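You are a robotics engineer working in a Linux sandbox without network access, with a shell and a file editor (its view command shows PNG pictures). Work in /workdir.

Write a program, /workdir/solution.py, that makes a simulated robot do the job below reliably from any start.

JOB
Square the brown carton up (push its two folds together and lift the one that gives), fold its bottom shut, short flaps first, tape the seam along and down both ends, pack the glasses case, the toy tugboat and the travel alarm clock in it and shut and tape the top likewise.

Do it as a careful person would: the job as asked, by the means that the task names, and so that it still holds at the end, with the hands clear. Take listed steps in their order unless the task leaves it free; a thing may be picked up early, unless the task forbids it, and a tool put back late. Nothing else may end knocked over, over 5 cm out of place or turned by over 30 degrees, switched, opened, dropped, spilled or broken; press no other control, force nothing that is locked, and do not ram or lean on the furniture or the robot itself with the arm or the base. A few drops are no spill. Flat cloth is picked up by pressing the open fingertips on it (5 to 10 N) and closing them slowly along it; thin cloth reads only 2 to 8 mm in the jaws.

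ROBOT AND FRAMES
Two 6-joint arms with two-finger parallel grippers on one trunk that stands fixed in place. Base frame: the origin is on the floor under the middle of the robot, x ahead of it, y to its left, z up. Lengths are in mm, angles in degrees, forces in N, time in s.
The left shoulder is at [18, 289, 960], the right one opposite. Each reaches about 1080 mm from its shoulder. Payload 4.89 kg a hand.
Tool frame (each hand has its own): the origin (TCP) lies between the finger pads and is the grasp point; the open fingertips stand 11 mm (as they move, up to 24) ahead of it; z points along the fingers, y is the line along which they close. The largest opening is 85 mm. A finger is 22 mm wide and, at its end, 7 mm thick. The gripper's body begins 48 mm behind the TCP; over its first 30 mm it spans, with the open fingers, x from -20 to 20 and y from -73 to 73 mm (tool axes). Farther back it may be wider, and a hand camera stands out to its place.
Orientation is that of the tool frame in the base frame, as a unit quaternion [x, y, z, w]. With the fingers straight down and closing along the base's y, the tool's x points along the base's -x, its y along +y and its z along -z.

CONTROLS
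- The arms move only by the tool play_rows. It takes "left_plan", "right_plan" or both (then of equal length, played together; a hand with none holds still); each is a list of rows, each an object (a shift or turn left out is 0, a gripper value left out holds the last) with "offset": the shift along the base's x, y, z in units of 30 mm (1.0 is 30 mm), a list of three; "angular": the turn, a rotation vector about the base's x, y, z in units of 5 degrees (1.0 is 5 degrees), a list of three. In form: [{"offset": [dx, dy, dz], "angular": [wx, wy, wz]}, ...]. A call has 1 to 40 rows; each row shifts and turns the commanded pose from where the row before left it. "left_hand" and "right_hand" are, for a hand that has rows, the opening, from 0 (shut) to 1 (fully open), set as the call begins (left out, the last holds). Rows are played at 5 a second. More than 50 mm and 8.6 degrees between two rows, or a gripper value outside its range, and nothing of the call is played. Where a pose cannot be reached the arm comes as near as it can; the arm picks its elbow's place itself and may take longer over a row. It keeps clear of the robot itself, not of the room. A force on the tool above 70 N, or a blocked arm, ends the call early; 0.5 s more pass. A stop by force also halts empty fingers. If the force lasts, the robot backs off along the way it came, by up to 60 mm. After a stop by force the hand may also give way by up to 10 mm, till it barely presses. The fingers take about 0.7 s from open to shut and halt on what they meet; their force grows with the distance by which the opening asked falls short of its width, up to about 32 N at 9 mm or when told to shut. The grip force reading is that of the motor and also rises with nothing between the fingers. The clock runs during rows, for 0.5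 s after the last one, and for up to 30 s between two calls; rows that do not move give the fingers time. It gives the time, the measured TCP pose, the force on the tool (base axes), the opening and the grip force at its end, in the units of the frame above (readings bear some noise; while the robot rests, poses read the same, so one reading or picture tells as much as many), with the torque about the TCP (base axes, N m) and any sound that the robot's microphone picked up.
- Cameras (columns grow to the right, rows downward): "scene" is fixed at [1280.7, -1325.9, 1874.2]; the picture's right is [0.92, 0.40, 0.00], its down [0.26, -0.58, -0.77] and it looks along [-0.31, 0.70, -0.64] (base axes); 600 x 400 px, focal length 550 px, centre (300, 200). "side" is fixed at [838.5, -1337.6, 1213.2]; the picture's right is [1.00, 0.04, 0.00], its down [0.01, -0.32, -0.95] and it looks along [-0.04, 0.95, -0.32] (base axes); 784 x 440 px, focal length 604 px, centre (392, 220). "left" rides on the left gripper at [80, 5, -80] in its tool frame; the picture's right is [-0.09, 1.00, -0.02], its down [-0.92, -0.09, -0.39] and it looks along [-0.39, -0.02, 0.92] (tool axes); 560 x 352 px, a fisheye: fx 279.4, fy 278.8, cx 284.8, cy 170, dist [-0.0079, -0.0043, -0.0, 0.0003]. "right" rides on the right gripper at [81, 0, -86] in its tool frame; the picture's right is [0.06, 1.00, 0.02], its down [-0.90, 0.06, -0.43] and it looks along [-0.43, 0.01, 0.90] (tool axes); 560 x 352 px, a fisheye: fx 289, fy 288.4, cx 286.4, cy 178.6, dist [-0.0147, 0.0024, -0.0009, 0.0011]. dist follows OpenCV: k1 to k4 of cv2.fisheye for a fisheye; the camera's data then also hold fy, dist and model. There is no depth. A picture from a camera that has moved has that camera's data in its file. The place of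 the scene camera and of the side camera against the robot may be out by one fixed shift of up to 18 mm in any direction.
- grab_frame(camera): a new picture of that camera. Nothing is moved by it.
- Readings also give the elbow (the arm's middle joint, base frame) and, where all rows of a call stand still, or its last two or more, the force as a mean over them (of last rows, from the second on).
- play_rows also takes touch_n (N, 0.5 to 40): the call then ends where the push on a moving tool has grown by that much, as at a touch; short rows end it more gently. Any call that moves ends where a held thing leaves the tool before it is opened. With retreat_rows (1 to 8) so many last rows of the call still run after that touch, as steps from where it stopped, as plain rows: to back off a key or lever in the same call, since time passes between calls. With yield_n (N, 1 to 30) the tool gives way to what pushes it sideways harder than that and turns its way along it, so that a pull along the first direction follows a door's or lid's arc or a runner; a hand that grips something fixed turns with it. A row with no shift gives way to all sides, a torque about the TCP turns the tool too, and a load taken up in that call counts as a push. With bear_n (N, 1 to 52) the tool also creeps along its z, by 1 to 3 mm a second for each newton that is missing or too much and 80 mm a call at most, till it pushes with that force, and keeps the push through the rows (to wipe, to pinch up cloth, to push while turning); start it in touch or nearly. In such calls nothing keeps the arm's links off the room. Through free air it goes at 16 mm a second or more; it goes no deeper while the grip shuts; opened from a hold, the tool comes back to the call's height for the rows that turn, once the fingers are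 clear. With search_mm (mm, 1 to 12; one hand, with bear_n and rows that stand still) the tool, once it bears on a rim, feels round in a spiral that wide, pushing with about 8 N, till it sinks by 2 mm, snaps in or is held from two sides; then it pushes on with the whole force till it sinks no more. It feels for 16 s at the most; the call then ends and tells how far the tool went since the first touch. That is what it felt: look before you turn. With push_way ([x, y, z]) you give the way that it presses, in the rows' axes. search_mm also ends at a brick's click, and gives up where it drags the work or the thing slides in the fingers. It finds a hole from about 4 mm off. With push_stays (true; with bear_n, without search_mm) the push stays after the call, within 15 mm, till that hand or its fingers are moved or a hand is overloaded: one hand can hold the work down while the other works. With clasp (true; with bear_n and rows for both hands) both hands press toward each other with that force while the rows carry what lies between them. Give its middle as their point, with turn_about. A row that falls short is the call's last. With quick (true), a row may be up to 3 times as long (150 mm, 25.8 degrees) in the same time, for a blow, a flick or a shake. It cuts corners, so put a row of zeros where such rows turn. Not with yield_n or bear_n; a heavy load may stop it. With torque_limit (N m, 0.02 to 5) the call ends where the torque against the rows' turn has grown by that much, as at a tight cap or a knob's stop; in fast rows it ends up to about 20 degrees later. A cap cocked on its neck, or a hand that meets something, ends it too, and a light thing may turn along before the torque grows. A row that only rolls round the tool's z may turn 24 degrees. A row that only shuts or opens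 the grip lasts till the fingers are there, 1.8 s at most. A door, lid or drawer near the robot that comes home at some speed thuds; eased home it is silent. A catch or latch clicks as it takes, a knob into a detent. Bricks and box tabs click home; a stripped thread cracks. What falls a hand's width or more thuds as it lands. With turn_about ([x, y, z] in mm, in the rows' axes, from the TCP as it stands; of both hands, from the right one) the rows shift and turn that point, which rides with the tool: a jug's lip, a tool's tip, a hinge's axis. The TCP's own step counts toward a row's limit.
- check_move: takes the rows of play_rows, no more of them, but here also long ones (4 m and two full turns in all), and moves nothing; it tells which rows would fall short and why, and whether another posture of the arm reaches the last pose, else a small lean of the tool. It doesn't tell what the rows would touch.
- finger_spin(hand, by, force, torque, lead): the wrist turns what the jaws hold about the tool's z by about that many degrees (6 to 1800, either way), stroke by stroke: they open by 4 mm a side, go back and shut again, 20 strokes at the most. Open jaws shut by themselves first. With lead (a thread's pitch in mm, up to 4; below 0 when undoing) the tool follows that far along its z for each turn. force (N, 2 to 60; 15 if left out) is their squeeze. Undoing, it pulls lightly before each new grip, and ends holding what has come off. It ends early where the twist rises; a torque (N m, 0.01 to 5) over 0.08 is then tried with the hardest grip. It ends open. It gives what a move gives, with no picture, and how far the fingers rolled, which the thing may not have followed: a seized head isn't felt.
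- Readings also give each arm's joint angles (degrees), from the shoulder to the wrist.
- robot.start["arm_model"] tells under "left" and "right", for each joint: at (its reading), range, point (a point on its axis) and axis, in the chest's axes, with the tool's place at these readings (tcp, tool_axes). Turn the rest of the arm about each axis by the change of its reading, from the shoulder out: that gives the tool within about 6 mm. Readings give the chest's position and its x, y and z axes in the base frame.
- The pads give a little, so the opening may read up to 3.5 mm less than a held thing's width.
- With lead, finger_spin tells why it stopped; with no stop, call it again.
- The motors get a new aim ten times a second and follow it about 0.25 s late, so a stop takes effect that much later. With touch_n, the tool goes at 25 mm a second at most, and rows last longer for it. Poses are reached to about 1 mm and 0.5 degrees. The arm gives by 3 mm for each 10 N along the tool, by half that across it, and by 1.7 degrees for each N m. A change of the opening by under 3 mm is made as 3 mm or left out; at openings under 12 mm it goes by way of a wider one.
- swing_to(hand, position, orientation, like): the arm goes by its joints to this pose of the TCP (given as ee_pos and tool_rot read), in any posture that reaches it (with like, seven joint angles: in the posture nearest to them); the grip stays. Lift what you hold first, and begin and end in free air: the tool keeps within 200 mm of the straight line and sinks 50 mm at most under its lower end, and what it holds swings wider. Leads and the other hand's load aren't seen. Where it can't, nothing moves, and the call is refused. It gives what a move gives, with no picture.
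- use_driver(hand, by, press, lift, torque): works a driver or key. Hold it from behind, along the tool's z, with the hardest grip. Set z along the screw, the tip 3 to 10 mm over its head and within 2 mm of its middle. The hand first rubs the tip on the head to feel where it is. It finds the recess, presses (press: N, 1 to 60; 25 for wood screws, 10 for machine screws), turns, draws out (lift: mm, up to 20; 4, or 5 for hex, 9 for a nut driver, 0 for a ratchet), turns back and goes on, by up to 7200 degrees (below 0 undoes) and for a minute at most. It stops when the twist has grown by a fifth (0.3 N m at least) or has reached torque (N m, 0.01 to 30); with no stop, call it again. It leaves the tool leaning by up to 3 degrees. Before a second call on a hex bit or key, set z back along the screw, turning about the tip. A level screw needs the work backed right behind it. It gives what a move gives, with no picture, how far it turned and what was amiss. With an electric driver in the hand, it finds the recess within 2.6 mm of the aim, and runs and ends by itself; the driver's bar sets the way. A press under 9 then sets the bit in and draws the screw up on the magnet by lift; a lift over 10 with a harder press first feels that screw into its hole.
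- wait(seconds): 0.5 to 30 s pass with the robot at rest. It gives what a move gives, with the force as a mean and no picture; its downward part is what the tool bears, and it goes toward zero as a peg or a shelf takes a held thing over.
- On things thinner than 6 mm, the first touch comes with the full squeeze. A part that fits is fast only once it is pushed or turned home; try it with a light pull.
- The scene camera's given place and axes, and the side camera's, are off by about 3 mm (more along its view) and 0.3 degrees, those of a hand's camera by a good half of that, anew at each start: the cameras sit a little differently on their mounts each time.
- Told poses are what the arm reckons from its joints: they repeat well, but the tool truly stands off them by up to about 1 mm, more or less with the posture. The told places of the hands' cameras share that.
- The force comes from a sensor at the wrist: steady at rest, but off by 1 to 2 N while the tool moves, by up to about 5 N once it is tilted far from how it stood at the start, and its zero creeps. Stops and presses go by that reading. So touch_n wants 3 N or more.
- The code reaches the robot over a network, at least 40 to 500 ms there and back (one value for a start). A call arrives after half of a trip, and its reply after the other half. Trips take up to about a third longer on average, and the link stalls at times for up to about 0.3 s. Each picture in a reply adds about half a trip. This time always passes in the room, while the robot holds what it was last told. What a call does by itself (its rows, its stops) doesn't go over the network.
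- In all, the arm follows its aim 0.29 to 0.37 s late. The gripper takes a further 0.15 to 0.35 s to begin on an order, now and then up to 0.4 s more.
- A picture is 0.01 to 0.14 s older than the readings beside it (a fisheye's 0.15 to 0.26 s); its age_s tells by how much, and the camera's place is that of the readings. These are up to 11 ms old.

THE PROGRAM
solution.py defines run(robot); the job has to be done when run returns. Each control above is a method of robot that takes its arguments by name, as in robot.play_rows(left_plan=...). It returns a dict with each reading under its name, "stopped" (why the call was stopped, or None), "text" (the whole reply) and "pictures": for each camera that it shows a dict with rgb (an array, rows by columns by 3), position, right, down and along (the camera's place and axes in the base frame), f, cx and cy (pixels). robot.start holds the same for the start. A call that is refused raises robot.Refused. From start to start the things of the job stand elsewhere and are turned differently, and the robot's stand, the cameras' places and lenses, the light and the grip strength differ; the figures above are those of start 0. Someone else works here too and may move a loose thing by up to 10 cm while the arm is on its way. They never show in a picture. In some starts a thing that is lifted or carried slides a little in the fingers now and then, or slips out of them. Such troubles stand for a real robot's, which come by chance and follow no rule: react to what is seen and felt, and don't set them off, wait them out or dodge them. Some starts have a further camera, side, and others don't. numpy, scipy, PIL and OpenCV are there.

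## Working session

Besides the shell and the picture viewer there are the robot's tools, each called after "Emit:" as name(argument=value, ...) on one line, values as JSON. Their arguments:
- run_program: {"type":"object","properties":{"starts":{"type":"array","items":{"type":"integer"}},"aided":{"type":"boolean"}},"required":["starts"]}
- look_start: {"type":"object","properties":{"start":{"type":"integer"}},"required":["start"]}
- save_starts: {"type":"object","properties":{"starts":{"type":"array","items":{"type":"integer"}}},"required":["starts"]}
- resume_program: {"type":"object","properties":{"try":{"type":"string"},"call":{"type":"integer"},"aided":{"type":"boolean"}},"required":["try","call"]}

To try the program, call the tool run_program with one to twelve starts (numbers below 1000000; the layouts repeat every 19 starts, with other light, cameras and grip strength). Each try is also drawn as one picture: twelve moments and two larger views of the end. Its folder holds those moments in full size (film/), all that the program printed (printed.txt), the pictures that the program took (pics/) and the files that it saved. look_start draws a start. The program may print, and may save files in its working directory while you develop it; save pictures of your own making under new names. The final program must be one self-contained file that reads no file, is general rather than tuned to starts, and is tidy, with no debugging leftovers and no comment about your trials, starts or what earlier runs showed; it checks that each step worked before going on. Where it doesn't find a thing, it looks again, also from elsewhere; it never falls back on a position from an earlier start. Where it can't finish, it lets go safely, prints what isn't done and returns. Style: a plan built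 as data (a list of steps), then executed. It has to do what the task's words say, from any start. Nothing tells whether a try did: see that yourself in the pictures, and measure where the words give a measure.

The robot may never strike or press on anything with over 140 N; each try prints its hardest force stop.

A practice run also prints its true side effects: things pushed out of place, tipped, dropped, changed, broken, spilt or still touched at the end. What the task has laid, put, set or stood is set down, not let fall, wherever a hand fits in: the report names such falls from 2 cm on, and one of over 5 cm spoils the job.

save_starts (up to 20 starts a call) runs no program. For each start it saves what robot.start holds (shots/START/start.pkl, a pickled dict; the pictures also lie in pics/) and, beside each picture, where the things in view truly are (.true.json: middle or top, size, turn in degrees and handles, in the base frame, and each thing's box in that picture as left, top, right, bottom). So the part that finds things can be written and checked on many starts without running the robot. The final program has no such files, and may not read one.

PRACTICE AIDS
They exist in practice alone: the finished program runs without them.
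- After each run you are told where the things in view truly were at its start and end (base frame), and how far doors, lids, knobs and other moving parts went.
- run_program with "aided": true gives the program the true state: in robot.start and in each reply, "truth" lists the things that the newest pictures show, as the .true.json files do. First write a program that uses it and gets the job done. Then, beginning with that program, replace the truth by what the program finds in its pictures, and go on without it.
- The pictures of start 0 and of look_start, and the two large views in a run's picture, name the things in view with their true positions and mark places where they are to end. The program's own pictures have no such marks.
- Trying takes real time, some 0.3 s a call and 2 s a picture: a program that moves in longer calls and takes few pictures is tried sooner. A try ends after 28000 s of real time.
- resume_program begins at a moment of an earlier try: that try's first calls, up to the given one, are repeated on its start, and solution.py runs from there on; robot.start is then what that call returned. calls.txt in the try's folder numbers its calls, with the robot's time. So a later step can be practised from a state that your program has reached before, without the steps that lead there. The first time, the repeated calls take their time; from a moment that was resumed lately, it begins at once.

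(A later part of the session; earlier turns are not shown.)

```bash
cd /workdir && ls && grep -n "def using_grips" -A45 src/f_moves.py
```

```text
bak
cam.py
crop.py
data
dev
dry.py
fin.sh
gunpos.py
kine.sh
kv.sh
last.sh
lg.sh
log.txt
mk.sh
mont.py
pics
pm.sh
pr.sh
res.py
runs
shots
solution.py
src
start0
tmp
33:def using_grips(shape):
34-    """The hands and grips with which a thing can be put to its use."""
35-    if shape.name == GUN:
36-        return [('right', GUN_GRIP)]
37-    along, lean = {CASE: (-10, -10), BOAT: (0, -10), CLOCK: (0, 25)}[shape.name]
38-    return [(hand, grip_on(shape, along * camera, lean * camera, camera)) for hand in HANDS for camera in (1, -1)]
39-
40-
41-def slipped(grip, x, y, sag):
42-    """Where the gun is, in the frame in which it was taken, after it has slid and sagged in the jaws."""
43-    return moved(turn_about(grip[:3, 3], Y, sag), (x, y, 0))
44-
45-
46-def made_up(grip, slide, sag):
47-    """The grip that puts the roller of a gun that has slipped where it belongs."""
48-    return turn_about(ROLLER, Y, 0.35 * sag) @ inv(slipped(grip, slide, 0, sag)) @ grip
49-
50-
51-def carrying_grips(shape):
52-    """The hands and grips with which a thing can be carried: plain ones, then those for tight corners."""
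53-    spare, cameras = shape.bounds[0][1] - 32, (1, -1)
54-    plain, tight = [(0, 0, lean) for lean in (0, -25, 25)], [(90, 0, lean) for lean in (0, -30, 30)]
55-    if shape is TAPE_GUN:
56-        plain, tight = [(0, -60, lean) for lean in (0, -25, -50)], [(0, -60, 25)]
57-    elif shape is OVERTURNED_GUN:
58-        plain, tight = [(0, -33, lean) for lean in (0, -20, 20)], []
59-    elif shape.name == GUN:
60-        plain, tight, cameras = [(0, 0, lean) for lean in (0, 20, -12, 40)], [], [1]
61-    elif spare > 0:
62-        tight = [(0, side * spare / 2, side * lean) for side in (-1, 1) for lean in (20, 42)]
63-    return [[(hand, turn(Z, yaw) @ grip_on(shape, along, lean, camera))
64-             for hand in HANDS for yaw, along, lean in kind for camera in cameras] for kind in (plain, tight)]
65-
66-
67-def grip_width(shape, grip):
68-    if shape.name == GUN:
69-        return 22 if grip[0, 3] < -45 else 56
70-    return np.ptp(shape.bounds, axis=1) @ np.abs(grip[:3, 1])
71-
72-
73-def holding(kind, shape, hand, grip):
74-    load = np.column_stack([apply(inv(grip), shape.balls[:, :3]), shape.balls[:, 3]])
75-    return move(kind, hand=hand, width=grip_width(shape, grip), load=load)
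76-
77-
78-def picking(shape, hand, grip):
```

```bash
cd /workdir && cat fin.sh kv.sh && wc -l src/*.py
```

```text
#!/bin/bash
# final build -> solution.py, with a check for unknown and unused names
cd /workdir; cat src/[a-z]_*.py | grep -v '# DEBUG$' | python3 -c "
import sys,re; sys.stdout.write(re.sub(r'\n{4,}','\n\n\n',sys.stdin.read()))" > solution.py
python3 - <<'PY'
import ast,builtins,re,collections
s=open('/workdir/solution.py').read(); t=ast.parse(s); g={}; exec(compile(s,'s','exec'),g)
bound={n.id for n in ast.walk(t) if isinstance(n,ast.Name) and isinstance(n.ctx,ast.Store)}|{n.arg for n in ast.walk(t) if isinstance(n,ast.arg)}|{n.name for n in ast.walk(t) if isinstance(n,ast.FunctionDef)}
print('unknown:',{n.id for n in ast.walk(t) if isinstance(n,ast.Name)}-bound-set(g)-set(dir(builtins)))
words=collections.Counter(re.findall(r'\w+',s))
names=[n.name for n in ast.walk(t) if isinstance(n,(ast.FunctionDef,ast.ClassDef))]+[k for k in g if k[0]!='_']+[n.attr for n in ast.walk(t) if isinstance(n,ast.Attribute) and isinstance(n.ctx,ast.Store)]
print('used once:',sorted({n for n in names if words[n]<2})); print(len(s.splitlines()),'lines; longest',max(map(len,s.splitlines())))
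PY
#!/bin/bash
V=1 /workdir/kine.sh "$@" | sed 's/; x[0-9]*//g; s/glasses //g; s/alarm //g; s/toy //g; s/ 7[0-9][0-9]\.\]/]/g; s/work .*flat[^;]*//; s/park //g; s/\[[-0-9 ]*\] -*[0-9]* //g'
  113 src/a_geometry.py
  159 src/b_arm.py
  145 src/c_motion.py
  198 src/d_vision.py
   95 src/e_things.py
  318 src/f_moves.py
  210 src/g_bench.py
  162 src/h_worker.py
  523 src/i_steps.py
 1923 total
```

```bash
cd /workdir && cat src/a_geometry.py src/b_arm.py src/c_motion.py
```

```text
"""Squares up a flat carton, tapes its bottom, packs three things into it and tapes its top.

Lengths are in mm, angles in degrees, forces in N. Poses are 4 x 4 matrices in the robot's base frame.
"""
import collections
import contextlib
import itertools
import math
import re

import cv2
import numpy as np
from scipy.optimize import minimize
from scipy.spatial.transform import Rotation


class Trouble(Exception):
    """A step could not be done, or its check failed."""


class Unseen(Trouble):
    """A thing does not show in the pictures."""


class OutOfReach(Trouble):
    """A thing lies where neither hand can get at it."""


# ---------------------------------------------------------------- poses

X, Y, Z = np.eye(3)
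HANDS = ('left', 'right')
OTHER = {'left': 'right', 'right': 'left'}


def sin(degrees):
    return np.sin(np.radians(degrees))


def cos(degrees):
    return np.cos(np.radians(degrees))


def unit(vector):
    return np.asarray(vector, float) / np.linalg.norm(vector)


def frame(origin=(0, 0, 0), axes=np.eye(3)):
    pose = np.eye(4)
    pose[:3, :3], pose[:3, 3] = axes, origin
    return pose


def turn(axis, degrees):
    return frame(axes=Rotation.from_rotvec(unit(axis) * math.radians(degrees)).as_matrix())


def turn_about(point, axis, degrees):
    return frame(point) @ turn(axis, degrees) @ frame(-point)


def placed(x, y, z, yaw):
    return frame((x, y, z)) @ turn(Z, yaw)


def moved(pose, by):
    return frame(by) @ pose


def inv(pose):
    return np.linalg.inv(pose)


def apply(pose, points):
    return np.asarray(points, float) @ pose[:3, :3].T + pose[:3, 3]


def spread(poses, points):
    """The points as each of many poses places them."""
    return poses[..., None, :3, 3] + points @ np.swapaxes(poses[..., :3, :3], -1, -2)


def yaw_of(pose):
    return math.degrees(math.atan2(pose[1, 0], pose[0, 0]))


def wrap(degrees, period=360):  # DEBUG
    return (degrees + period / 2) % period - period / 2  # DEBUG


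def distance(a, b):
    """How far two poses are apart, as a length and an angle."""
    return np.linalg.norm(a[:3, 3] - b[:3, 3]), math.degrees(Rotation.from_matrix(a[:3, :3].T @ b[:3, :3]).magnitude())


def between(a, b, count):
    """count poses on the straight way from a to b, b included."""
    spin = Rotation.from_matrix(b[:3, :3] @ a[:3, :3].T).as_rotvec()
    return [frame(a[:3, 3] + (b - a)[:3, 3] * t, Rotation.from_rotvec(spin * t).as_matrix() @ a[:3, :3])
            for t in np.arange(1, count + 1) / count]


def tool_at(point, back, camera, contact=(0, 0, 0)):
    """Tool pose with its point `contact` at `point`, the wrist toward `back` and the camera toward `camera`."""
    z = -unit(back)
    x = unit(camera - z * (camera @ z))
    return frame(point, np.column_stack([x, np.cross(z, x), z])) @ frame(-np.asarray(contact, float))


def leaning(toward, degrees):
    return Z * cos(degrees) + toward * sin(degrees)


# ---------------------------------------------------------------- arm model

MIRROR = {'left': -1, 'right': 1}
LIMITS = np.array([[-120, 120], [-80, 108], [5, 161], [-62, 269], [12, 166], [-171, 171]], float)
UPPER_ARM, FOREARM, OFFSET, LINK, HAND = 425.0, 392.2, 134.0, 100.0, 242.0
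STROKE = 85.0
BODY = [(frame((30, 0, 772)), np.array([140, 550, 25])), (frame((-80, 0, 1300)), np.array([30, 30, 600]))]
ROOT, MIDDLE, FAR_END, RIDING = slice(0, 11), slice(11, 24), slice(25, None), slice(35, None)
ARM, MOVING, LINKS = slice(0, 35), slice(8, None), slice(8, 35)
OWN_MARGIN = 22.0
NOTHING = np.zeros((0, 4))


def shoulder(hand):
    return np.array([60.0, -420.0 * MIRROR[hand], 960.0])


def skeleton(hand, q):
    """Lateral axis, elbow, two wrist centres and tool pose for joint angles q (..., 6)."""
    m = MIRROR[hand]
    q1, q2, q3, q4, q5, q6 = np.moveaxis(np.asarray(q, float)[..., None], -2, 0)
    ahead = cos(q1) * X + sin(m * q1) * Y
    lateral = m * np.cross(Z, ahead)
    elbow = shoulder(hand) + UPPER_ARM * (sin(q2) * ahead + cos(q2) * Z)
    wrist = elbow + FOREARM * (sin(q2 + q3) * ahead + cos(q2 + q3) * Z)
    pitch = q2 + q3 - q4
    link = cos(pitch) * ahead - sin(pitch) * Z
    z = lateral * cos(q5) - (sin(pitch) * ahead + cos(pitch) * Z) * sin(q5)
    x = -link * cos(q6) - np.cross(z, link) * sin(m * q6)
    hub = wrist + OFFSET * lateral + LINK * link
    pose = np.zeros(z.shape[:-1] + (4, 4))
    pose[..., :3, :], pose[..., 3, 3] = np.stack([x, np.cross(z, x), z, hub + HAND * z], -1), 1
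    return lateral, elbow, wrist, hub, pose


def joints_for(hand, poses):
    """Joint angles (elbow up) for tool poses; NaN where a pose is too far."""
    poses, m = np.asarray(poses), MIRROR[hand]
    x, z = poses[..., :3, 0], poses[..., :3, 2]
    d = poses[..., :3, 3] - HAND * z - shoulder(hand)
    with np.errstate(invalid='ignore'):
        r = np.sqrt(d[..., 0] ** 2 + d[..., 1] ** 2 - OFFSET ** 2)
        heading = np.arctan2(d[..., 1], d[..., 0]) - np.arctan2(m * OFFSET, r)
        ahead = np.stack([np.cos(heading), np.sin(heading), 0 * heading], -1)
        q5 = np.arccos(np.clip(m * (np.cross(Z, ahead) * z).sum(-1), -1, 1))
        pitch = np.arctan2(-(z * ahead).sum(-1), -z[..., 2])
        link = np.cos(pitch)[..., None] * ahead - np.sin(pitch)[..., None] * Z
        r, h = r - LINK * np.cos(pitch), d[..., 2] + LINK * np.sin(pitch)
        q3 = np.arccos((r ** 2 + h ** 2 - UPPER_ARM ** 2 - FOREARM ** 2) / (2 * UPPER_ARM * FOREARM))
        q2 = np.arctan2(r, h) - np.arctan2(FOREARM * np.sin(q3), UPPER_ARM + FOREARM * np.cos(q3))
        q6 = m * np.arctan2((np.cross(x, link) * z).sum(-1), -(link * x).sum(-1))
        q = np.degrees(np.stack([m * heading, q2, q3, q2 + q3 - pitch, q5, q6], -1))
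        q[..., 3] = (q[..., 3] + 76) % 360 - 76
    return q


def joint_room(q):
    """Degrees left to the nearest joint limit; negative where a pose can't be reached."""
    return np.nan_to_num(np.minimum(q - LIMITS[:, 0], LIMITS[:, 1] - q), nan=-99).min(-1)


def fingertip(opening):
    """How far the fingertips stand ahead of the TCP."""
    return float(np.interp(opening, [0, 29, 51, 68, 85], [24.5, 24, 21, 17, 11]))


def hand_balls(opening):
    """Spheres (x, y, z, radius) over the gripper and its camera, in the tool frame."""
    half, tip, knuckle = opening / 2, fingertip(opening), 44 + opening * 0.15
    finger = [(half + 3, tip - 10, 11), (half + 6, tip - 28, 14), (half + 12, tip - 46, 19),
              (knuckle, -55, 21), (knuckle - 4, -80, 21)]
    return np.array([(0, 0, -72, 28), (0, 0, -105, 40), (0, 0, -140, 41), (-36, 0, -102, 28), (82, 0, -98, 32),
                     (55, 0, -118, 22)] + [(0, side * y, z, r) for y, z, r in finger for side in (-1, 1)], float)


def arm_balls(hand, q, riding):
    """Centres (..., n, 3) and radii of spheres along an arm and on what rides with its tool."""
    n, elbow, wrist, hub, pose = skeleton(hand, q)
    top, z, bend = shoulder(hand) + 0 * n, pose[..., :3, 2], wrist + OFFSET * n
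    links = [(top - 110 * Z, top + 10 * Z, 3, 66), (top + 80 * n, top + 150 * n, 2, 66),
             (top + 138 * n, elbow + 138 * n, 8, 54), (elbow + 20 * n, elbow + 150 * n, 3, 64),
             (elbow + 7 * n, wrist + 7 * n, 9, 44), (wrist - 15 * n, bend, 4, 46),
             (bend - 0.15 * (hub - bend), hub, 3, 46), (hub - 20 * z, hub + 70 * z, 3, 45)]
    centres = np.stack([a + (b - a) * t for a, b, count, _ in links for t in np.linspace(0, 1, count)], -2)
    radii = [radius for _, _, count, radius in links for _ in range(count)]
    return np.concatenate([centres, spread(pose, riding[:, :3])], -2), np.concatenate([radii, riding[:, 3]])


def part(balls, which):
    return balls[0][..., which, :], balls[1][which]


def box_gap(balls, box):
    (centres, radii), (pose, half) = balls, box
    d = np.abs((centres - pose[:3, 3]) @ pose[:3, :3]) - half
    return (np.linalg.norm(np.maximum(d, 0), axis=-1) + np.minimum(d.max(-1), 0) - radii).min(-1)


def ball_gap(one, two):
    a, b = one[0], two[0]
    square = (a * a).sum(-1)[..., :, None] + (b * b).sum(-1)[..., None, :] - 2 * a @ np.swapaxes(b, -1, -2)
    return (np.sqrt(np.maximum(square, 0)) - one[1][:, None] - two[1]).min((-1, -2))


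def own_gap(balls):
    """Room between an arm's far end and the rest of the robot, less the margin its controller keeps."""
    end = part(balls, FAR_END)
    gaps = [ball_gap(end, part(balls, ROOT)), ball_gap(part(balls, RIDING), part(balls, MIDDLE))]
    return np.min(gaps + [box_gap(end, box) - OWN_MARGIN for box in BODY], 0) - OWN_MARGIN


def link_gap(one, two):
    """Room between each arm's links and the other arm, less the margin that the controller keeps."""
    pairs = (ARM, ARM, 30), (ARM, RIDING, 13), (RIDING, ARM, 13)
    return np.min([ball_gap(part(one, a), part(two, b)) - margin for a, b, margin in pairs], 0)


def mutual_gap(one, two):
    return np.minimum(link_gap(one, two), ball_gap(part(one, RIDING), part(two, RIDING)))


def find_route(start, goal, is_free):
    """A short chain of joint postures from start to goal whose links are free (two random trees)."""
    def is_open(a, b):
        return is_free(np.linspace(a, b, int(np.abs((b - a) * weight).max() / 1.5) + 2))

    def climb(tree, k):
        return [tree[k][0]] + (climb(tree, tree[k][1]) if k else [])

    weight = np.array([1, 1, 0.7, 0.4, 0.35, 0.25])
    random = np.random.default_rng(0)
    low = np.maximum(np.minimum(start, goal) - 45, LIMITS[:, 0])
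    high = np.minimum(np.maximum(start, goal) + 45, LIMITS[:, 1])
    trees, chain = [[(start, 0)], [(goal, 0)]], [start, goal] if is_open(start, goal) else None
    for attempt in range(0 if chain else 2500):
        target, tips = random.uniform(low, high), []
        for tree in trees if attempt % 2 else trees[::-1]:
            k = int(np.argmin(np.linalg.norm((np.array([q for q, _ in tree]) - target) * weight, axis=1)))
            way = target - tree[k][0]
            if not tips:
                target = tree[k][0] + way * min(1, random.uniform(3, 20) / np.linalg.norm(way * weight))
            if is_open(tree[k][0], target):
                tree.append((target, k))
                tips.append(target)
            else:
                break
        if len(tips) == 2:
            chain = climb(trees[0], len(trees[0]) - 1)[::-1] + climb(trees[1], len(trees[1]) - 1)[1:]
            break
    if chain is None:
        return None
    for _ in range(60 if len(chain) > 2 else 0):
        i, j = sorted(random.choice(len(chain) - 1, 2, replace=False))
        a, b = (chain[k] + (chain[k + 1] - chain[k]) * random.random() for k in (i, j))
        if is_open(a, b):
            chain[i + 1:j + 1] = [a, b]
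    return chain


# ---------------------------------------------------------------- moving the arms

HALF_TABLE = np.array([600, 350])


class Arms:
    """Drives both arms, and keeps them clear of each other, the table and the boxes in `things`."""

    def __init__(self, robot):
        self.robot = robot
        self.reply = robot.wait(seconds=0.5)
        self.aim = {hand: self.pose(hand) for hand in HANDS}
        self.load = {hand: NOTHING for hand in HANDS}
        self.table, self.top = 0.0, None
        self.things = {}
        self.sounds = []

    def pose(self, hand):
        return frame(self.reply[hand + '_ee_pos'], Rotation.from_quat(self.reply[hand + '_tool_rot']).as_matrix())

    def joints(self, hand):
        return np.delete(np.array(self.reply[hand + '_joint angles'], float), 2)

    def opening(self, hand):
        return self.reply[hand + '_opening']

    def force(self, hand):
        return np.array(self.reply.get(hand + '_mean force') or self.reply[hand + '_contact_force'], float)

    def forces(self):
        return {hand: self.force(hand) for hand in HANDS}

    def balls(self, hand, q=None, opening=None):
        riding = np.vstack([hand_balls(self.opening(hand) if opening is None else opening), self.load[hand]])
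        return arm_balls(hand, self.joints(hand) if q is None else q, riding)

    def boxes(self, skip):
        return [box for name, box in self.things.items() if name not in skip]

    def room_gap(self, balls):
        moving = part(balls, MOVING)
        gaps = [box_gap(moving, box) for box in self.things.values()]
        return np.min(gaps + [(moving[0][..., 2] - moving[1]).min(-1) - self.table], 0)

    def gap(self, hand, q, opening):
        balls = self.balls(hand, q, opening)
        return np.min([own_gap(balls), mutual_gap(balls, self.balls(OTHER[hand])), self.room_gap(balls)], 0)

    def on_table(self, points):
        """How far points lie within the table's edges."""
        return (HALF_TABLE - np.abs(apply(inv(self.top), points)[..., :2])).min(-1)

    def cover(self, hand, q):
        """A measure of how far a hand's load is within the table's edges, and how low."""
        middle = spread(skeleton(hand, q)[-1], self.load[hand][:, :3]).mean(-2)
        return np.minimum(self.on_table(middle), self.table + 450 - middle[..., 2]) / 3

    def wait(self, seconds):
        self.reply = self.robot.wait(seconds=seconds)

    def play(self, ways, step=40, rest=2, grips=None, **options):
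        """Moves hands together through their lists of poses. Returns whether a touch ended the move."""
        ways = {hand: way if isinstance(way, list) else [way] for hand, way in ways.items()}
        rows = {hand: [self.aim[hand]] for hand in ways}
        for goals in zip(*ways.values()):
            spans = [distance(rows[hand][-1], goal) for hand, goal in zip(ways, goals)]
            count = max(max(1, math.ceil(length / step), math.ceil(angle / min(8, step / 2))) for length, angle in spans)
            for hand, goal in zip(ways, goals):
                rows[hand] += between(rows[hand][-1], goal, count)
        rows = {hand: poses[1:] + poses[-1:] * rest for hand, poses in rows.items()}
        while all(rows.values()):
            plans = {hand + '_plan': as_rows(self.aim[hand], poses[:40]) for hand, poses in rows.items()}
            openings = {hand + '_hand': width / STROKE for hand, width in (grips or {}).items()}
            self.reply = self.robot.play_rows(**plans, **openings, **options)
            self.sounds += re.findall('heard: (.*)', self.reply['text'])
            stop, short = self.reply['stopped'] or '', re.search('.*out of reach.*', self.reply['text'])
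            for hand, poses in rows.items():
                self.aim[hand] = self.pose(hand) if stop or short else poses[:40][-1]
            if short:
                raise Trouble(short.group())
            if 'held thing left' in stop and not any(len(self.load[hand]) for hand in ways):
                done = int(re.search(r'row (\d+)', stop).group(1)) - 1
                rows = {hand: between(self.aim[hand], poses[done], 3) + poses[done + 1:] for hand, poses in rows.items()}
            elif 'as much as was asked' in stop:
                return True
            elif stop:
                raise Trouble(stop)
            else:
                rows = {hand: poses[40:] for hand, poses in rows.items()}
        return False

    def shift(self, ways, **options):
        return self.play({hand: moved(self.aim[hand], by) for hand, by in ways.items()}, **options)

    def press(self, ways, force, stiffness, zero):
        """Edges hands along their ways until they push with about that force more than `zero`."""
        gone, step, slack = 0, 0, 0.4 + 0.08 * force
        for _ in range(24):
            missing = force - np.mean([(zero[hand] - self.force(hand)) @ way for hand, way in ways.items()])
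            if -slack < missing < 0.4 + 0.08 * force:
                return
            if missing * step < 0:
                stiffness, slack = 1.4 * stiffness, 2 * slack
            step = np.clip(missing / stiffness, -7, 7)
            gone += step
            if abs(gone) > 32:
                break
            self.shift({hand: step * way for hand, way in ways.items()}, step=3.5, rest=3)
        raise Trouble('the %s hand does not feel what it should press on' % ' and the '.join(ways))

    def grip(self, hand, width):
        self.play({hand: self.aim[hand]}, rest=6, grips={hand: width})

    def travel(self, hand, goal, opening=None, margin=25):
        """Takes one hand through free air to a pose; a load stays low and over the table if it can."""
        def keeps(measure, at_ends, q):
            away = np.abs(q[:, None] - ends).max(-1)
            return np.all(measure > np.minimum((at_ends - 2 + 0.6 * away).min(-1), margin))

        def is_free(q):
            return keeps(self.gap(hand, q, widest), gaps, q)

        def is_careful(q):
            return keeps(self.cover(hand, q), self.cover(hand, ends), q) and is_free(q)

        ends = np.array([self.joints(hand), joints_for(hand, goal)])
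        if joint_room(ends[1]) < 0:
            raise Trouble('the %s hand cannot reach %s' % (hand, goal[:3, 3].round()))
        widest = max(self.opening(hand), opening or 0)
        gaps = self.gap(hand, ends, widest)
        if gaps[1] < 0:
            raise Trouble('there is no room for the %s arm at %s' % (hand, goal[:3, 3].round()))
        chain = find_route(*ends, is_careful) if len(self.load[hand]) else None
        chain = chain or find_route(*ends, is_free)
        if chain is None:
            raise Trouble('the %s arm finds no way to %s' % (hand, goal[:3, 3].round()))
        postures = [q for a, b in zip(chain, chain[1:]) for q in np.linspace(a, b, int(np.abs(b - a).max() / 4) + 2)[1:]]
        way = list(skeleton(hand, np.array(postures))[-1][:-1]) + [goal]
        self.play({hand: way}, step=45, grips=None if opening is None else {hand: opening})


def as_rows(start, poses):
    return [{'offset': ((b - a)[:3, 3] / 30).tolist(),
             'angular': (Rotation.from_matrix(b[:3, :3] @ a[:3, :3].T).as_rotvec(degrees=True) / 5).tolist()}
            for a, b in zip([start] + poses, poses)]
```

```bash
cd /workdir && cat src/e_things.py src/f_moves.py
```

```text
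# ---------------------------------------------------------------- the things, each in a frame that lies on the table

Shape = collections.namedtuple('Shape', 'name tint bodies bounds balls tumble', defaults=[NOTHING, None])
CARTON, GUN, CASE, BOAT, CLOCK, LEAFLET = 'carton', 'tape gun', 'glasses case', 'toy tugboat', 'alarm clock', 'leaflet'
GOODS = (CASE, BOAT, CLOCK)
HALF_LENGTH, HALF_WIDTH, HALF_HEIGHT, FLAP = 113.75, 78.5, 50.0, 74.0
AJAR = 45.0
ROLLER = np.array([141.5, -50.5, 29])


def card(*bodies):
    points = np.vstack(bodies)
    return Shape(CARTON, 'brown', list(bodies), np.column_stack([points.min(0), points.max(0)]))


def lying(near, far):
    return card(block((-HALF_LENGTH, HALF_LENGTH), (-near, far), (0, 2 * HALF_WIDTH)))


def standing(middle, short=0, near=0, far=None):
    """The carton with its middle at that height, and its upper flaps (short, long at -y, long at +y) folded by these angles."""
    def flap(out, hinge, half, angle):
        return np.array([out * hinge + np.cross(Z, out) * along + Z * rim + leaning(-out, angle) * up
                         for along in (-half, half) for up in (0, FLAP)])

    rim = middle + HALF_HEIGHT
    return card(*[flap(out, HALF_LENGTH, HALF_WIDTH - 5, short) - 4 * Z for out in (-X, X)],
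                flap(-Y, HALF_WIDTH, HALF_LENGTH - 5, near), flap(Y, HALF_WIDTH, HALF_LENGTH - 5, near if far is None else far),
                block((-HALF_LENGTH, HALF_LENGTH), (-HALF_WIDTH, HALF_WIDTH), (0, rim)))


def closed(middle):
    """The carton with its upper flaps down; its bounds leave them room to spring back."""
    return standing(middle, 90, 90)._replace(bounds=standing(middle, 90, AJAR).bounds)


def small(name, tint, size, outline, low, high):
    """A thing to be packed. Its tint shows within an outline, of which the half at +y is given, between two heights."""
    x, y, z = np.array(size) / 2
    body = prism([(u, side * v) for u, v in outline for side in (-1, 1)], low, high)
    return Shape(name, tint, [body], ((-x, x), (-y, y), (0, 2 * z)),
                 block(np.array([-1, 0, 1]) * max(x - y, 0), [0], [z], [max(y, z) + 6]))


def tent(*profile):
    """The standing leaflet; as the light falls, its front shows alone or together with its prop."""
    body = np.array([(x, y, z) for x in (-210, 210) for y, z in profile], float)
    return Shape(LEAFLET, 'printed', [body], ((-210, 210), (-96, 96), (0, 265)))


def on_rim(pitch):
    """The gun as a fall may leave it: on its rim, its weight over the origin and its plate toward +y."""
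    tumble = turn(X, 90) @ turn(Z, pitch) @ frame((-28, 5, -29))
    tumble = moved(tumble, -apply(tumble, TAPE_ROLL)[:, 2].min() * Z)
    bodies = [apply(tumble, body) for body in (HANDLE, PLATE, *LOOSE_TAPE, WOUND_TAPE)]
    balls = np.column_stack([apply(tumble, TAPE_GUN.balls[:, :3]), TAPE_GUN.balls[:, 3]])
    return Shape(GUN, 'warm or bright', bodies, card(*bodies).bounds, balls, tumble)


FLAT = card(block((-185, 185), (-123, 123), (2, 9)))._replace(
    balls=block(np.linspace(-185, 185, 13), np.linspace(-123, 123, 9), [5], [0]))
LABEL = block((25, 125), (-30, 30), [8])
TAPE_ROLL = prism(circle(38, 10, 55) + circle(141, -50, 14), 0, 56)
HUB = prism(circle(36.5, 10, 36), 54, 55)
HANDLE = block((-153, -26), (-26, -6), (13, 46))
PLATE = prism([(-42, -32), (-42, 25), (64, 26), (146, -46), (138, -56)], 0, 2)
WOUND_TAPE = prism(circle(38, 10, 53), 5, 55)
LOOSE_TAPE = [prism([(75, 48), (128, -42), (126, -44)], 5, 55), prism([(122, -40), (132, -62), (146, -58)], 5, 55)]
TAPE_GUN = Shape(GUN, 'red', [HANDLE, HUB], ((-154, 154), (-63, 63), (0, 58)),
                 np.array([(x, y, 29, 34) for x, y in circle(38, 10, 23)[::3] + [(95, -20), (130, -40)]]
                          + [(x, -16, 29, 22) for x in (-50, -90, -132)]))
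FLIP = turn_about(np.array([0, -2, 29]), X, 180)
OVERTURNED_GUN = Shape(GUN, 'warm or bright', [apply(FLIP, body) for body in (HANDLE, PLATE, WOUND_TAPE)],
                       ((-154, 154), (-67, 59), (0, 66)), TAPE_GUN.balls * (1, -1, 1, 1))
FALLEN_GUNS = [OVERTURNED_GUN, on_rim(7.3), on_rim(159.5)]
GLASSES_CASE = small(CASE, 'blue', (140, 52, 32), [(-70, 18), (-62, 26), (62, 26), (70, 18)], 4, 28)
SHAPES = [
    tent((-96, 0), (40, 265)),
    tent((-96, 0), (40, 265), (96, 0)),
    TAPE_GUN,
    FLAT,
    GLASSES_CASE,
    small(CASE, 'blue', (140, 32, 52), [(-69, 14), (69, 14)], 4, 48),
    small(BOAT, 'red', (92, 42, 44), [(-46, 14), (-36, 21), (15, 21), (46, 0)], 6, 22),
    small(BOAT, 'red', (92, 60, 42), [(-44, 11), (44, 11)], 2, 40),
    small(CLOCK, 'yellow', (30, 56, 54), [(-14, 27), (14, 27)], 3, 49),
    small(CLOCK, 'yellow', (54, 56, 30), [(-26, 27), (26, 27)], 2, 28)]


def box_around(pose, bounds):
    return pose @ frame(np.mean(bounds, 1)), np.ptp(bounds, axis=1) / 2




# ---------------------------------------------------------------- manoeuvres: lists of moves in a thing's frame

Move = collections.namedtuple('Move', 'kind ways options')
LEG = 47


def move(kind, *moments, **options):
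    """A move through moments, each of which gives poses by hand. `kind` names the method of Worker that makes it."""
    return Move(kind, {hand: [moment[hand] for moment in moments] for hand in (moments[0] if moments else ())}, options)


def within(place, moves):
    return [each._replace(ways={hand: [place @ pose for pose in way] for hand, way in each.ways.items()}) for each in moves]


def together(one, two):
    return [a._replace(ways={**a.ways, **b.ways}) for a, b in zip(one, two)]


def crown(shape):
    """The height of a thing over its origin."""
    return shape.bounds[2][1] if shape.tumble is None else shape.bodies[-1][:, 2].max()


def grip_on(shape, along, lean, camera):
    """A grip across a thing's y axis; the hand leans toward the thing's +x, and the camera is on that (+1) side or not."""
    point = (along, -16, 32) if shape is TAPE_GUN else (along, 0, max(31, crown(shape) - 16))
    return tool_at(point, leaning(X, lean), camera * X)


def using_grips(shape):
    """The hands and grips with which a thing can be put to its use."""
    if shape.name == GUN:
        return [('right', GUN_GRIP)]
    along, lean = {CASE: (-10, -10), BOAT: (0, -10), CLOCK: (0, 25)}[shape.name]
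    return [(hand, grip_on(shape, along * camera, lean * camera, camera)) for hand in HANDS for camera in (1, -1)]


def slipped(grip, x, y, sag):
    """Where the gun is, in the frame in which it was taken, after it has slid and sagged in the jaws."""
    return moved(turn_about(grip[:3, 3], Y, sag), (x, y, 0))


def made_up(grip, slide, sag):
    """The grip that puts the roller of a gun that has slipped where it belongs."""
    return turn_about(ROLLER, Y, 0.35 * sag) @ inv(slipped(grip, slide, 0, sag)) @ grip


def carrying_grips(shape):
    """The hands and grips with which a thing can be carried: plain ones, then those for tight corners."""
    spare, cameras = shape.bounds[0][1] - 32, (1, -1)
    plain, tight = [(0, 0, lean) for lean in (0, -25, 25)], [(90, 0, lean) for lean in (0, -30, 30)]
    if shape is TAPE_GUN:
        plain, tight = [(0, -60, lean) for lean in (0, -25, -50)], [(0, -60, 25)]
    elif shape is OVERTURNED_GUN:
        plain, tight = [(0, -33, lean) for lean in (0, -20, 20)], []
    elif shape.name == GUN:
        plain, tight, cameras = [(0, 0, lean) for lean in (0, 20, -12, 40)], [], [1]
    elif spare > 0:
        tight = [(0, side * spare / 2, side * lean) for side in (-1, 1) for lean in (20, 42)]
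    return [[(hand, turn(Z, yaw) @ grip_on(shape, along, lean, camera))
             for hand in HANDS for yaw, along, lean in kind for camera in cameras] for kind in (plain, tight)]


def grip_width(shape, grip):
    if shape.name == GUN:
        return 22 if grip[0, 3] < -45 else 56
    return np.ptp(shape.bounds, axis=1) @ np.abs(grip[:3, 1])


def holding(kind, shape, hand, grip):
    load = np.column_stack([apply(inv(grip), shape.balls[:, :3]), shape.balls[:, 3]])
    return move(kind, hand=hand, width=grip_width(shape, grip), load=load)


def picking(shape, hand, grip):
    return [move('fly', {hand: moved(grip, (75 + shape.bounds[2][1] - crown(shape)) * Z)}, opening=grip_width(shape, grip) + 22),
            move('verify', name=shape.name, hands=[hand]),
            move('creep', {hand: grip}),
            move('verify', name=shape.name, hands=[hand]),
            holding('take', shape, hand, grip),
            move('glide', {hand: moved(grip, 75 * Z)})]


def putting(shape, hand, grip):
    return [holding('hold', shape, hand, grip),
            move('fly', {hand: moved(grip, (120 if shape.name == GUN else 75) * Z)}),
            move('land', {hand: grip}),
            move('release', hand=hand, opening=grip_width(shape, grip) + 22),
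            move('glide', {hand: moved(grip, 75 * Z)})]


def borrowing(shape, hand, grip):
    return picking(shape, hand, grip) + putting(shape, hand, grip)


def tipped(degrees):
    return turn_about(28 * Y, X, -degrees)


def laying_flat(shape, hand, grip):
    """Sets the gun down on its rim, tips it as far as the hand can follow, and draws the fingers out from under it."""
    arc = [{hand: tipped(angle) @ grip} for angle in range(0, 69, 4)]
    clear = arc[-1][hand] @ frame(-95 * Z)
    return [*putting(shape, hand, grip)[:3],
            move('glide', *arc, step=8),
            move('release', hand=hand, opening=STROKE),
            move('glide', {hand: clear}, step=6),
            move('glide', {hand: moved(clear, 100 * Z)})]


def righting(hand, by_plate, by_handle):
    """The other hand takes the gun by its roll, turns it round as it hangs, and gives it back."""
    def passing(giver, grip, new_grip):
        return [holding('hold', TAPE_GUN, giver, grip),
                move('fly', {giver: grip}),
                move('fly', {OTHER[giver]: new_grip @ frame(-110 * Z)}, opening=STROKE),
                move('creep', {OTHER[giver]: new_grip}),
                holding('take', TAPE_GUN, OTHER[giver], new_grip),
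                move('release', hand=giver, opening=STROKE),
                move('glide', {giver: grip @ frame(-(220 if giver == hand else 110) * Z)})]

    sagged = turn_about(by_plate[:3, 3], Y, -9) @ by_plate
    return (within(ON_EDGE, passing(hand, FLIP @ sagged, ROLL_GRIP))
            + within(turn(Z, 180) @ ON_EDGE, passing(OTHER[hand], ROLL_GRIP, by_handle)))


def dragging(name, hand, touch, force, places, **options):
    """Fingertips press on a thing's top and take it along over the table, through poses given in its own frame."""
    return [move('fly', {hand: moved(touch @ frame(-30 * Z), 35 * Z)}, **options),
            move('verify', name=name, hands=[hand]),
            move('feel', {hand: moved(touch, 5 * Z)}, {hand: moved(touch, -force / 2.5 * Z)}, force=force, stiffness=3),
            move('glide', *[{hand: place @ moved(touch, -force / 2.5 * Z)} for place in places], step=8),
            move('glide', {hand: places[-1] @ moved(touch, 60 * Z)})]


def fingering(name, hand, touch, pull):
    return dragging(name, hand, touch, 19 if name == GUN else 5, [pull], opening=0)


def raking(name, hand, touch, pull):
    """The far end of the glasses case, held on edge, stands in for a fingertip."""
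    return [holding('hold', GLASSES_CASE, hand, RAKE_GRIP)] + dragging(name, hand, touch, 8, [pull])


def purchases(means, shape, home, pull):
    """The points of its top by which an arm that comes from `home` can draw a thing along `pull` without tipping it."""
    if shape is not TAPE_GUN:
        return [crown(shape) * Z]
    hub, handle_end = np.array([38, 10, 56]), np.array([-138, -16, 47])
    if means is raking:
        return [hub - beyond * pull for beyond in (25, 20, 15)]
    return [handle_end, hub + 10 * home, hub + 20 * home]


def squaring(lifter):
    """Pushes the flat carton's folds together, raises the one at +x and bends the walls well past square."""
    def hold(push, lean=0):
        return tool_at((push - 185, 0, 1 + 22 * sin(lean)), leaning(-X, lean), -X, (-11, 0, 21))

    def lift(angle, push=0):
        lean, up = np.interp(angle, [40, 90], [0, -15]), np.interp(angle, [10, 50], [7.7, 20])
        radius, up = (np.interp(angle, [108, 125], [130, 112]), 0) if angle > 90 - lean else (150, up)
        point = (35 + radius * cos(angle) + 3.5 * sin(angle) - push, 0,
                 3.5 + radius * sin(angle) - 3.5 * cos(angle) * min(1, angle / 40))
        return tool_at(point, leaning(X, lean), X, (-11, 0, 21 - up))

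    def both(angle, push, z=0):
        return {holder: moved(hold(push, np.interp(angle, [20, 80], [0, 35])), z * Z),
                lifter: moved(lift(angle, push * (angle <= 20)), z * Z)}

    holder = OTHER[lifter]
    rise = [(3, 8), (4, 8), (6, 8), (8, 7.2), (10, 5.6), (13, 4), (16, 2.8), (20, 1.6)] + [(a, 2) for a in range(25, 111, 5)]
    return [move('fly', both(2, -14, 60), opening=51),
            move('verify', name=CARTON, hands=HANDS),
            move('glide', both(2, -14), step=10),
            move('feel', both(2, 2), both(2, 8), force=40, stiffness=6.6),
            move('glide', *[both(*each) for each in rise]),
            move('glide', {holder: moved(hold(-30, 35), 3 * Z)}, {holder: moved(hold(-60, 30), 100 * Z)},
                 {holder: moved(hold(-60, 10), 170 * Z)}),
            move('bear', *[{lifter: lift(angle)} for angle in range(115, 146, 5)], force=12),
            move('dwell', seconds=4),
            move('glide', *[{lifter: lift(angle)} for angle in range(125, 64, -10)], {lifter: moved(lift(65), (45, 0, 60))})]


def turning(hand, before, after, degrees, lean, bias, goal=np.eye(4)):
    """One hand's share in clasping the carton by its ends and rolling it over, its middle from height `before` to `after`."""
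    def clasp(place, height, share, gap):
        pose = tool_at(out * (HALF_LENGTH + gap), leaning(out, lean), camera * Z, (11 * camera, 0, 21))
        return {hand: place @ frame(height * Z) @ turn(X, bias + (share - 0.5) * degrees) @ pose}

    start, aloft = np.eye(4), 168 if degrees else before + 20
    out, camera = MIRROR[hand] * X, 1 if lean > 42 else -1
    return [move('fly', clasp(start, before + 30, 0, 50), opening=51),
            move('verify', name=CARTON, hands=HANDS),
            move('glide', clasp(start, before, 0, 40)),
            move('feel', clasp(start, before, 0, 1), clasp(start, before, 0, -4), force=12, stiffness=3.5, step=7),
            move('glide', clasp(start, aloft, 0, -4),
                 *[clasp(place, aloft, (k + 1) / 15, -4) for k, place in enumerate(between(start, goal, 15))]),
            move('glide', clasp(goal, after + 1, 1, -4), step=10),
            move('glide', clasp(goal, after + 1, 1, 15), step=5),
            move('glide', clasp(goal, after + 30, 1, 35))]


def folding_short(middle):
    """Bends both short flaps far in, so that they stay nearly shut."""
    def on_flaps(angle, off=0, up=0):
        poses = {}
        for hand, side in MIRROR.items():
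            out = side * X
            point = out * 112 + Z * (middle + 44 + up) + leaning(-out, angle) * 55 + leaning(out, 90 - angle) * (2 + off)
            poses[hand] = tool_at(point, leaning(out, 20), out, (np.interp(angle, [40, 100], [-11, 11]), 0, 24.5))
        return poses

    return [move('fly', on_flaps(0, 25, 60), opening=0),
            move('verify', name=CARTON, hands=HANDS),
            move('glide', on_flaps(0, 25), *[on_flaps(angle) for angle in np.linspace(0, 124, 14)], step=12),
            move('dwell', seconds=5, bearing=dict.fromkeys(HANDS, 1)),
            move('glide', on_flaps(100), on_flaps(80), on_flaps(60), on_flaps(30, 0, 90))]


def folding_long(middle, hand, side):
    """Folds a long flap by bearing on its edge, which doesn't push the carton away."""
    def on_edge(angle, up=0):
        hinge = out * 76.75 + Z * (middle + 48 + 1.75 * sin(angle) + up)
        point = hinge + leaning(-out, angle) * np.interp(angle, [15, 35], [72, 76])
        contact = np.interp(angle, [20, 75], [-2, -5]), 0, 21
        return {hand: tool_at(point, leaning(out, np.interp(angle, [30, 75], [15, 26])), out, contact)}

    out = side * Y
    return [move('fly', on_edge(0, 40), opening=51),
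            move('glide', on_edge(0, 10)),
            move('creep', *[on_edge(angle) for angle in range(0, 76, 5)], force=25),
            move('dwell', seconds=5, bearing={hand: 2.5}),
            move('glide', on_edge(60, 3), on_edge(45, 3), on_edge(30, 3), on_edge(20, 70), on_edge(-25, 110))]


def folding_first(middle, hand, side):
    """Folds a long flap while the other hand keeps the short ones down."""
    weight = tool_at(Z * (middle + 44) - 41 * side * Y, leaning(-side * Y, 14), -side * Y, (11, 0, 11))
    down, up = {OTHER[hand]: weight}, {OTHER[hand]: moved(weight, (0, 10 * side, 115))}
    return [move('fly', up, opening=STROKE),
            move('creep', down, force=15),
            *folding_long(middle, hand, side),
            move('glide', up)]


def taping(middle, grip, along, lean, twist):
    """The left hand keeps the flaps down while the gun rolls up one end, along the seam and down the other end."""
    def gun(x, z, pitch):
        nose = X * cos(pitch) - Z * sin(pitch)
        return {'right': frame((x, 0, z), np.column_stack([nose, np.cross(Y, nose), Y])) @ frame(-ROLLER) @ grip}

    def astride(z):
        return {'left': tool_at((70, 0, z), leaning(X, 24), X, (11, 0, 11))}

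    def beside(z):
        camera = 1 if lean < 40 else -1
        return {'left': placed(along, -66, z, twist - 90) @ tool_at(0 * Z, leaning(X, lean), camera * X, (11 * camera, 0, 22.5))}

    return within(placed(0, 0, middle + HALF_HEIGHT, 180), [
        holding('hold', TAPE_GUN, 'right', grip),
        move('fly', astride(95), opening=STROKE),
        move('verify', name=CARTON, hands=['left']),
        move('feel', astride(40), astride(0), astride(-2), force=16, stiffness=3),
        move('fly', gun(-185, -30, 72)),
        move('gauge', hand='right', grip=grip),
        move('roll', gun(-140, -LEG, 72), *[gun(-126, z, 72) for z in np.linspace(-LEG, -7, 4)], force=5.6, stiffness=0.6),
        move('hear', sound='rip'),
        move('glide', gun(-129, -7, 75), gun(-129, 3, 85), gun(-124, 12, 92), gun(-114, 16, 100), step=5),
        move('roll', gun(-104, 17, 108), *[gun(x, 12, 108) for x in np.linspace(-104, -25, 4)], force=7.5, stiffness=2.3),
        move('glide', astride(50)),
        move('fly', beside(55), opening=40),
        move('feel', beside(4), beside(-3), force=14, stiffness=3),
        move('roll', gun(-25, 14, 108), *[gun(x, 12, 108) for x in np.linspace(-25, 106, 5)], force=7.5, stiffness=2.3),
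        move('glide', gun(106, 15, 112), gun(116, 16, 124), gun(126, 11, 134), gun(131, 1, 141), step=5),
        move('roll', gun(131, -8, 141), *[gun(126, z, 141) for z in np.linspace(-8, -LEG, 4)], force=5.6, stiffness=0.7),
        move('glide', gun(120, -LEG, 124), step=5),
        move('hear', sound='snap'),
        move('glide', gun(150, 8 - LEG, 124), gun(175, 10, 120)),
        move('glide', beside(60))])


def tapings(middle):
    """For planning: each way to tape, every move made once with the gun sitting true and once with it sagged."""
    grips = [made_up(GUN_GRIP, 0, sag) for sag in (0, 8)]
    return [list(itertools.chain(*zip(*[taping(middle, grip, *weight) for grip in grips]))) for weight in WEIGHTS]


def packing(shape, hand, grip):
    """Lowers a thing to its place on the carton's floor; the hand is tilted so that it fits between the flaps."""
    x, y, tilt = {CASE: (-15, -26, -18), BOAT: (-15, 26, 18), CLOCK: (91 - shape.bounds[0][1] / 2, 0, 0)}[shape.name]
    height = 8 + grip[2, 3] * cos(tilt) + grip_width(shape, grip) / 2 * abs(sin(tilt))
    pose = frame((x, y, height)) @ turn(X, tilt) @ turn(Z, 180 * (grip[0, 0] > 0)) @ frame(axes=grip[:3, :3])
    return [holding('hold', shape, hand, grip),
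            move('fly', {hand: moved(pose, 205 * Z)}),
            move('verify', name=CARTON, hands=[hand]),
            move('land', {hand: pose}),
            holding('hold', shape, hand, grip),
            move('release', hand=hand, opening=grip_width(shape, grip) + 8),
            move('glide', {hand: pose @ frame(-25 * Z)}, {hand: moved(pose, 205 * Z)}, step=12)]


GUN_GRIP = grip_on(TAPE_GUN, -54, -37, 1)
ROLL_GRIP = tool_at((28, 52, 30), Y, X)
ON_EDGE = frame((-28, 30, 60)) @ turn(X, 90)
RAKE_GRIP = tool_at((-54, 0, 26), leaning(X, -50), X)

# The variants among which the roomiest is chosen.
CLASPS = list(itertools.product((55, 45, 65, 28, 36), (0, 15, -15, 30)))
WEIGHTS = [(0, 30, 20), (0, 50, 20), (50, 55, 0)]
SLANTS = {fingering: [tool_at(0 * Z, leaning(X, lean), Z) @ turn(Z, roll) @ frame((9, -roll / 4, -22))
                      for lean in range(21, 72, 3) for roll in (0, -20, 20)],
          raking: [turn(Y, pitch) @ turn(X, -roll * side) @ frame((-66, -24 * side, 12 * cos(roll) - 16)) @ RAKE_GRIP
                   for roll in (78, 65) for pitch in range(28, 15, -3) for side in (-1, 1)]}
FOLDS = list(itertools.product(HANDS, (1, -1)))
```

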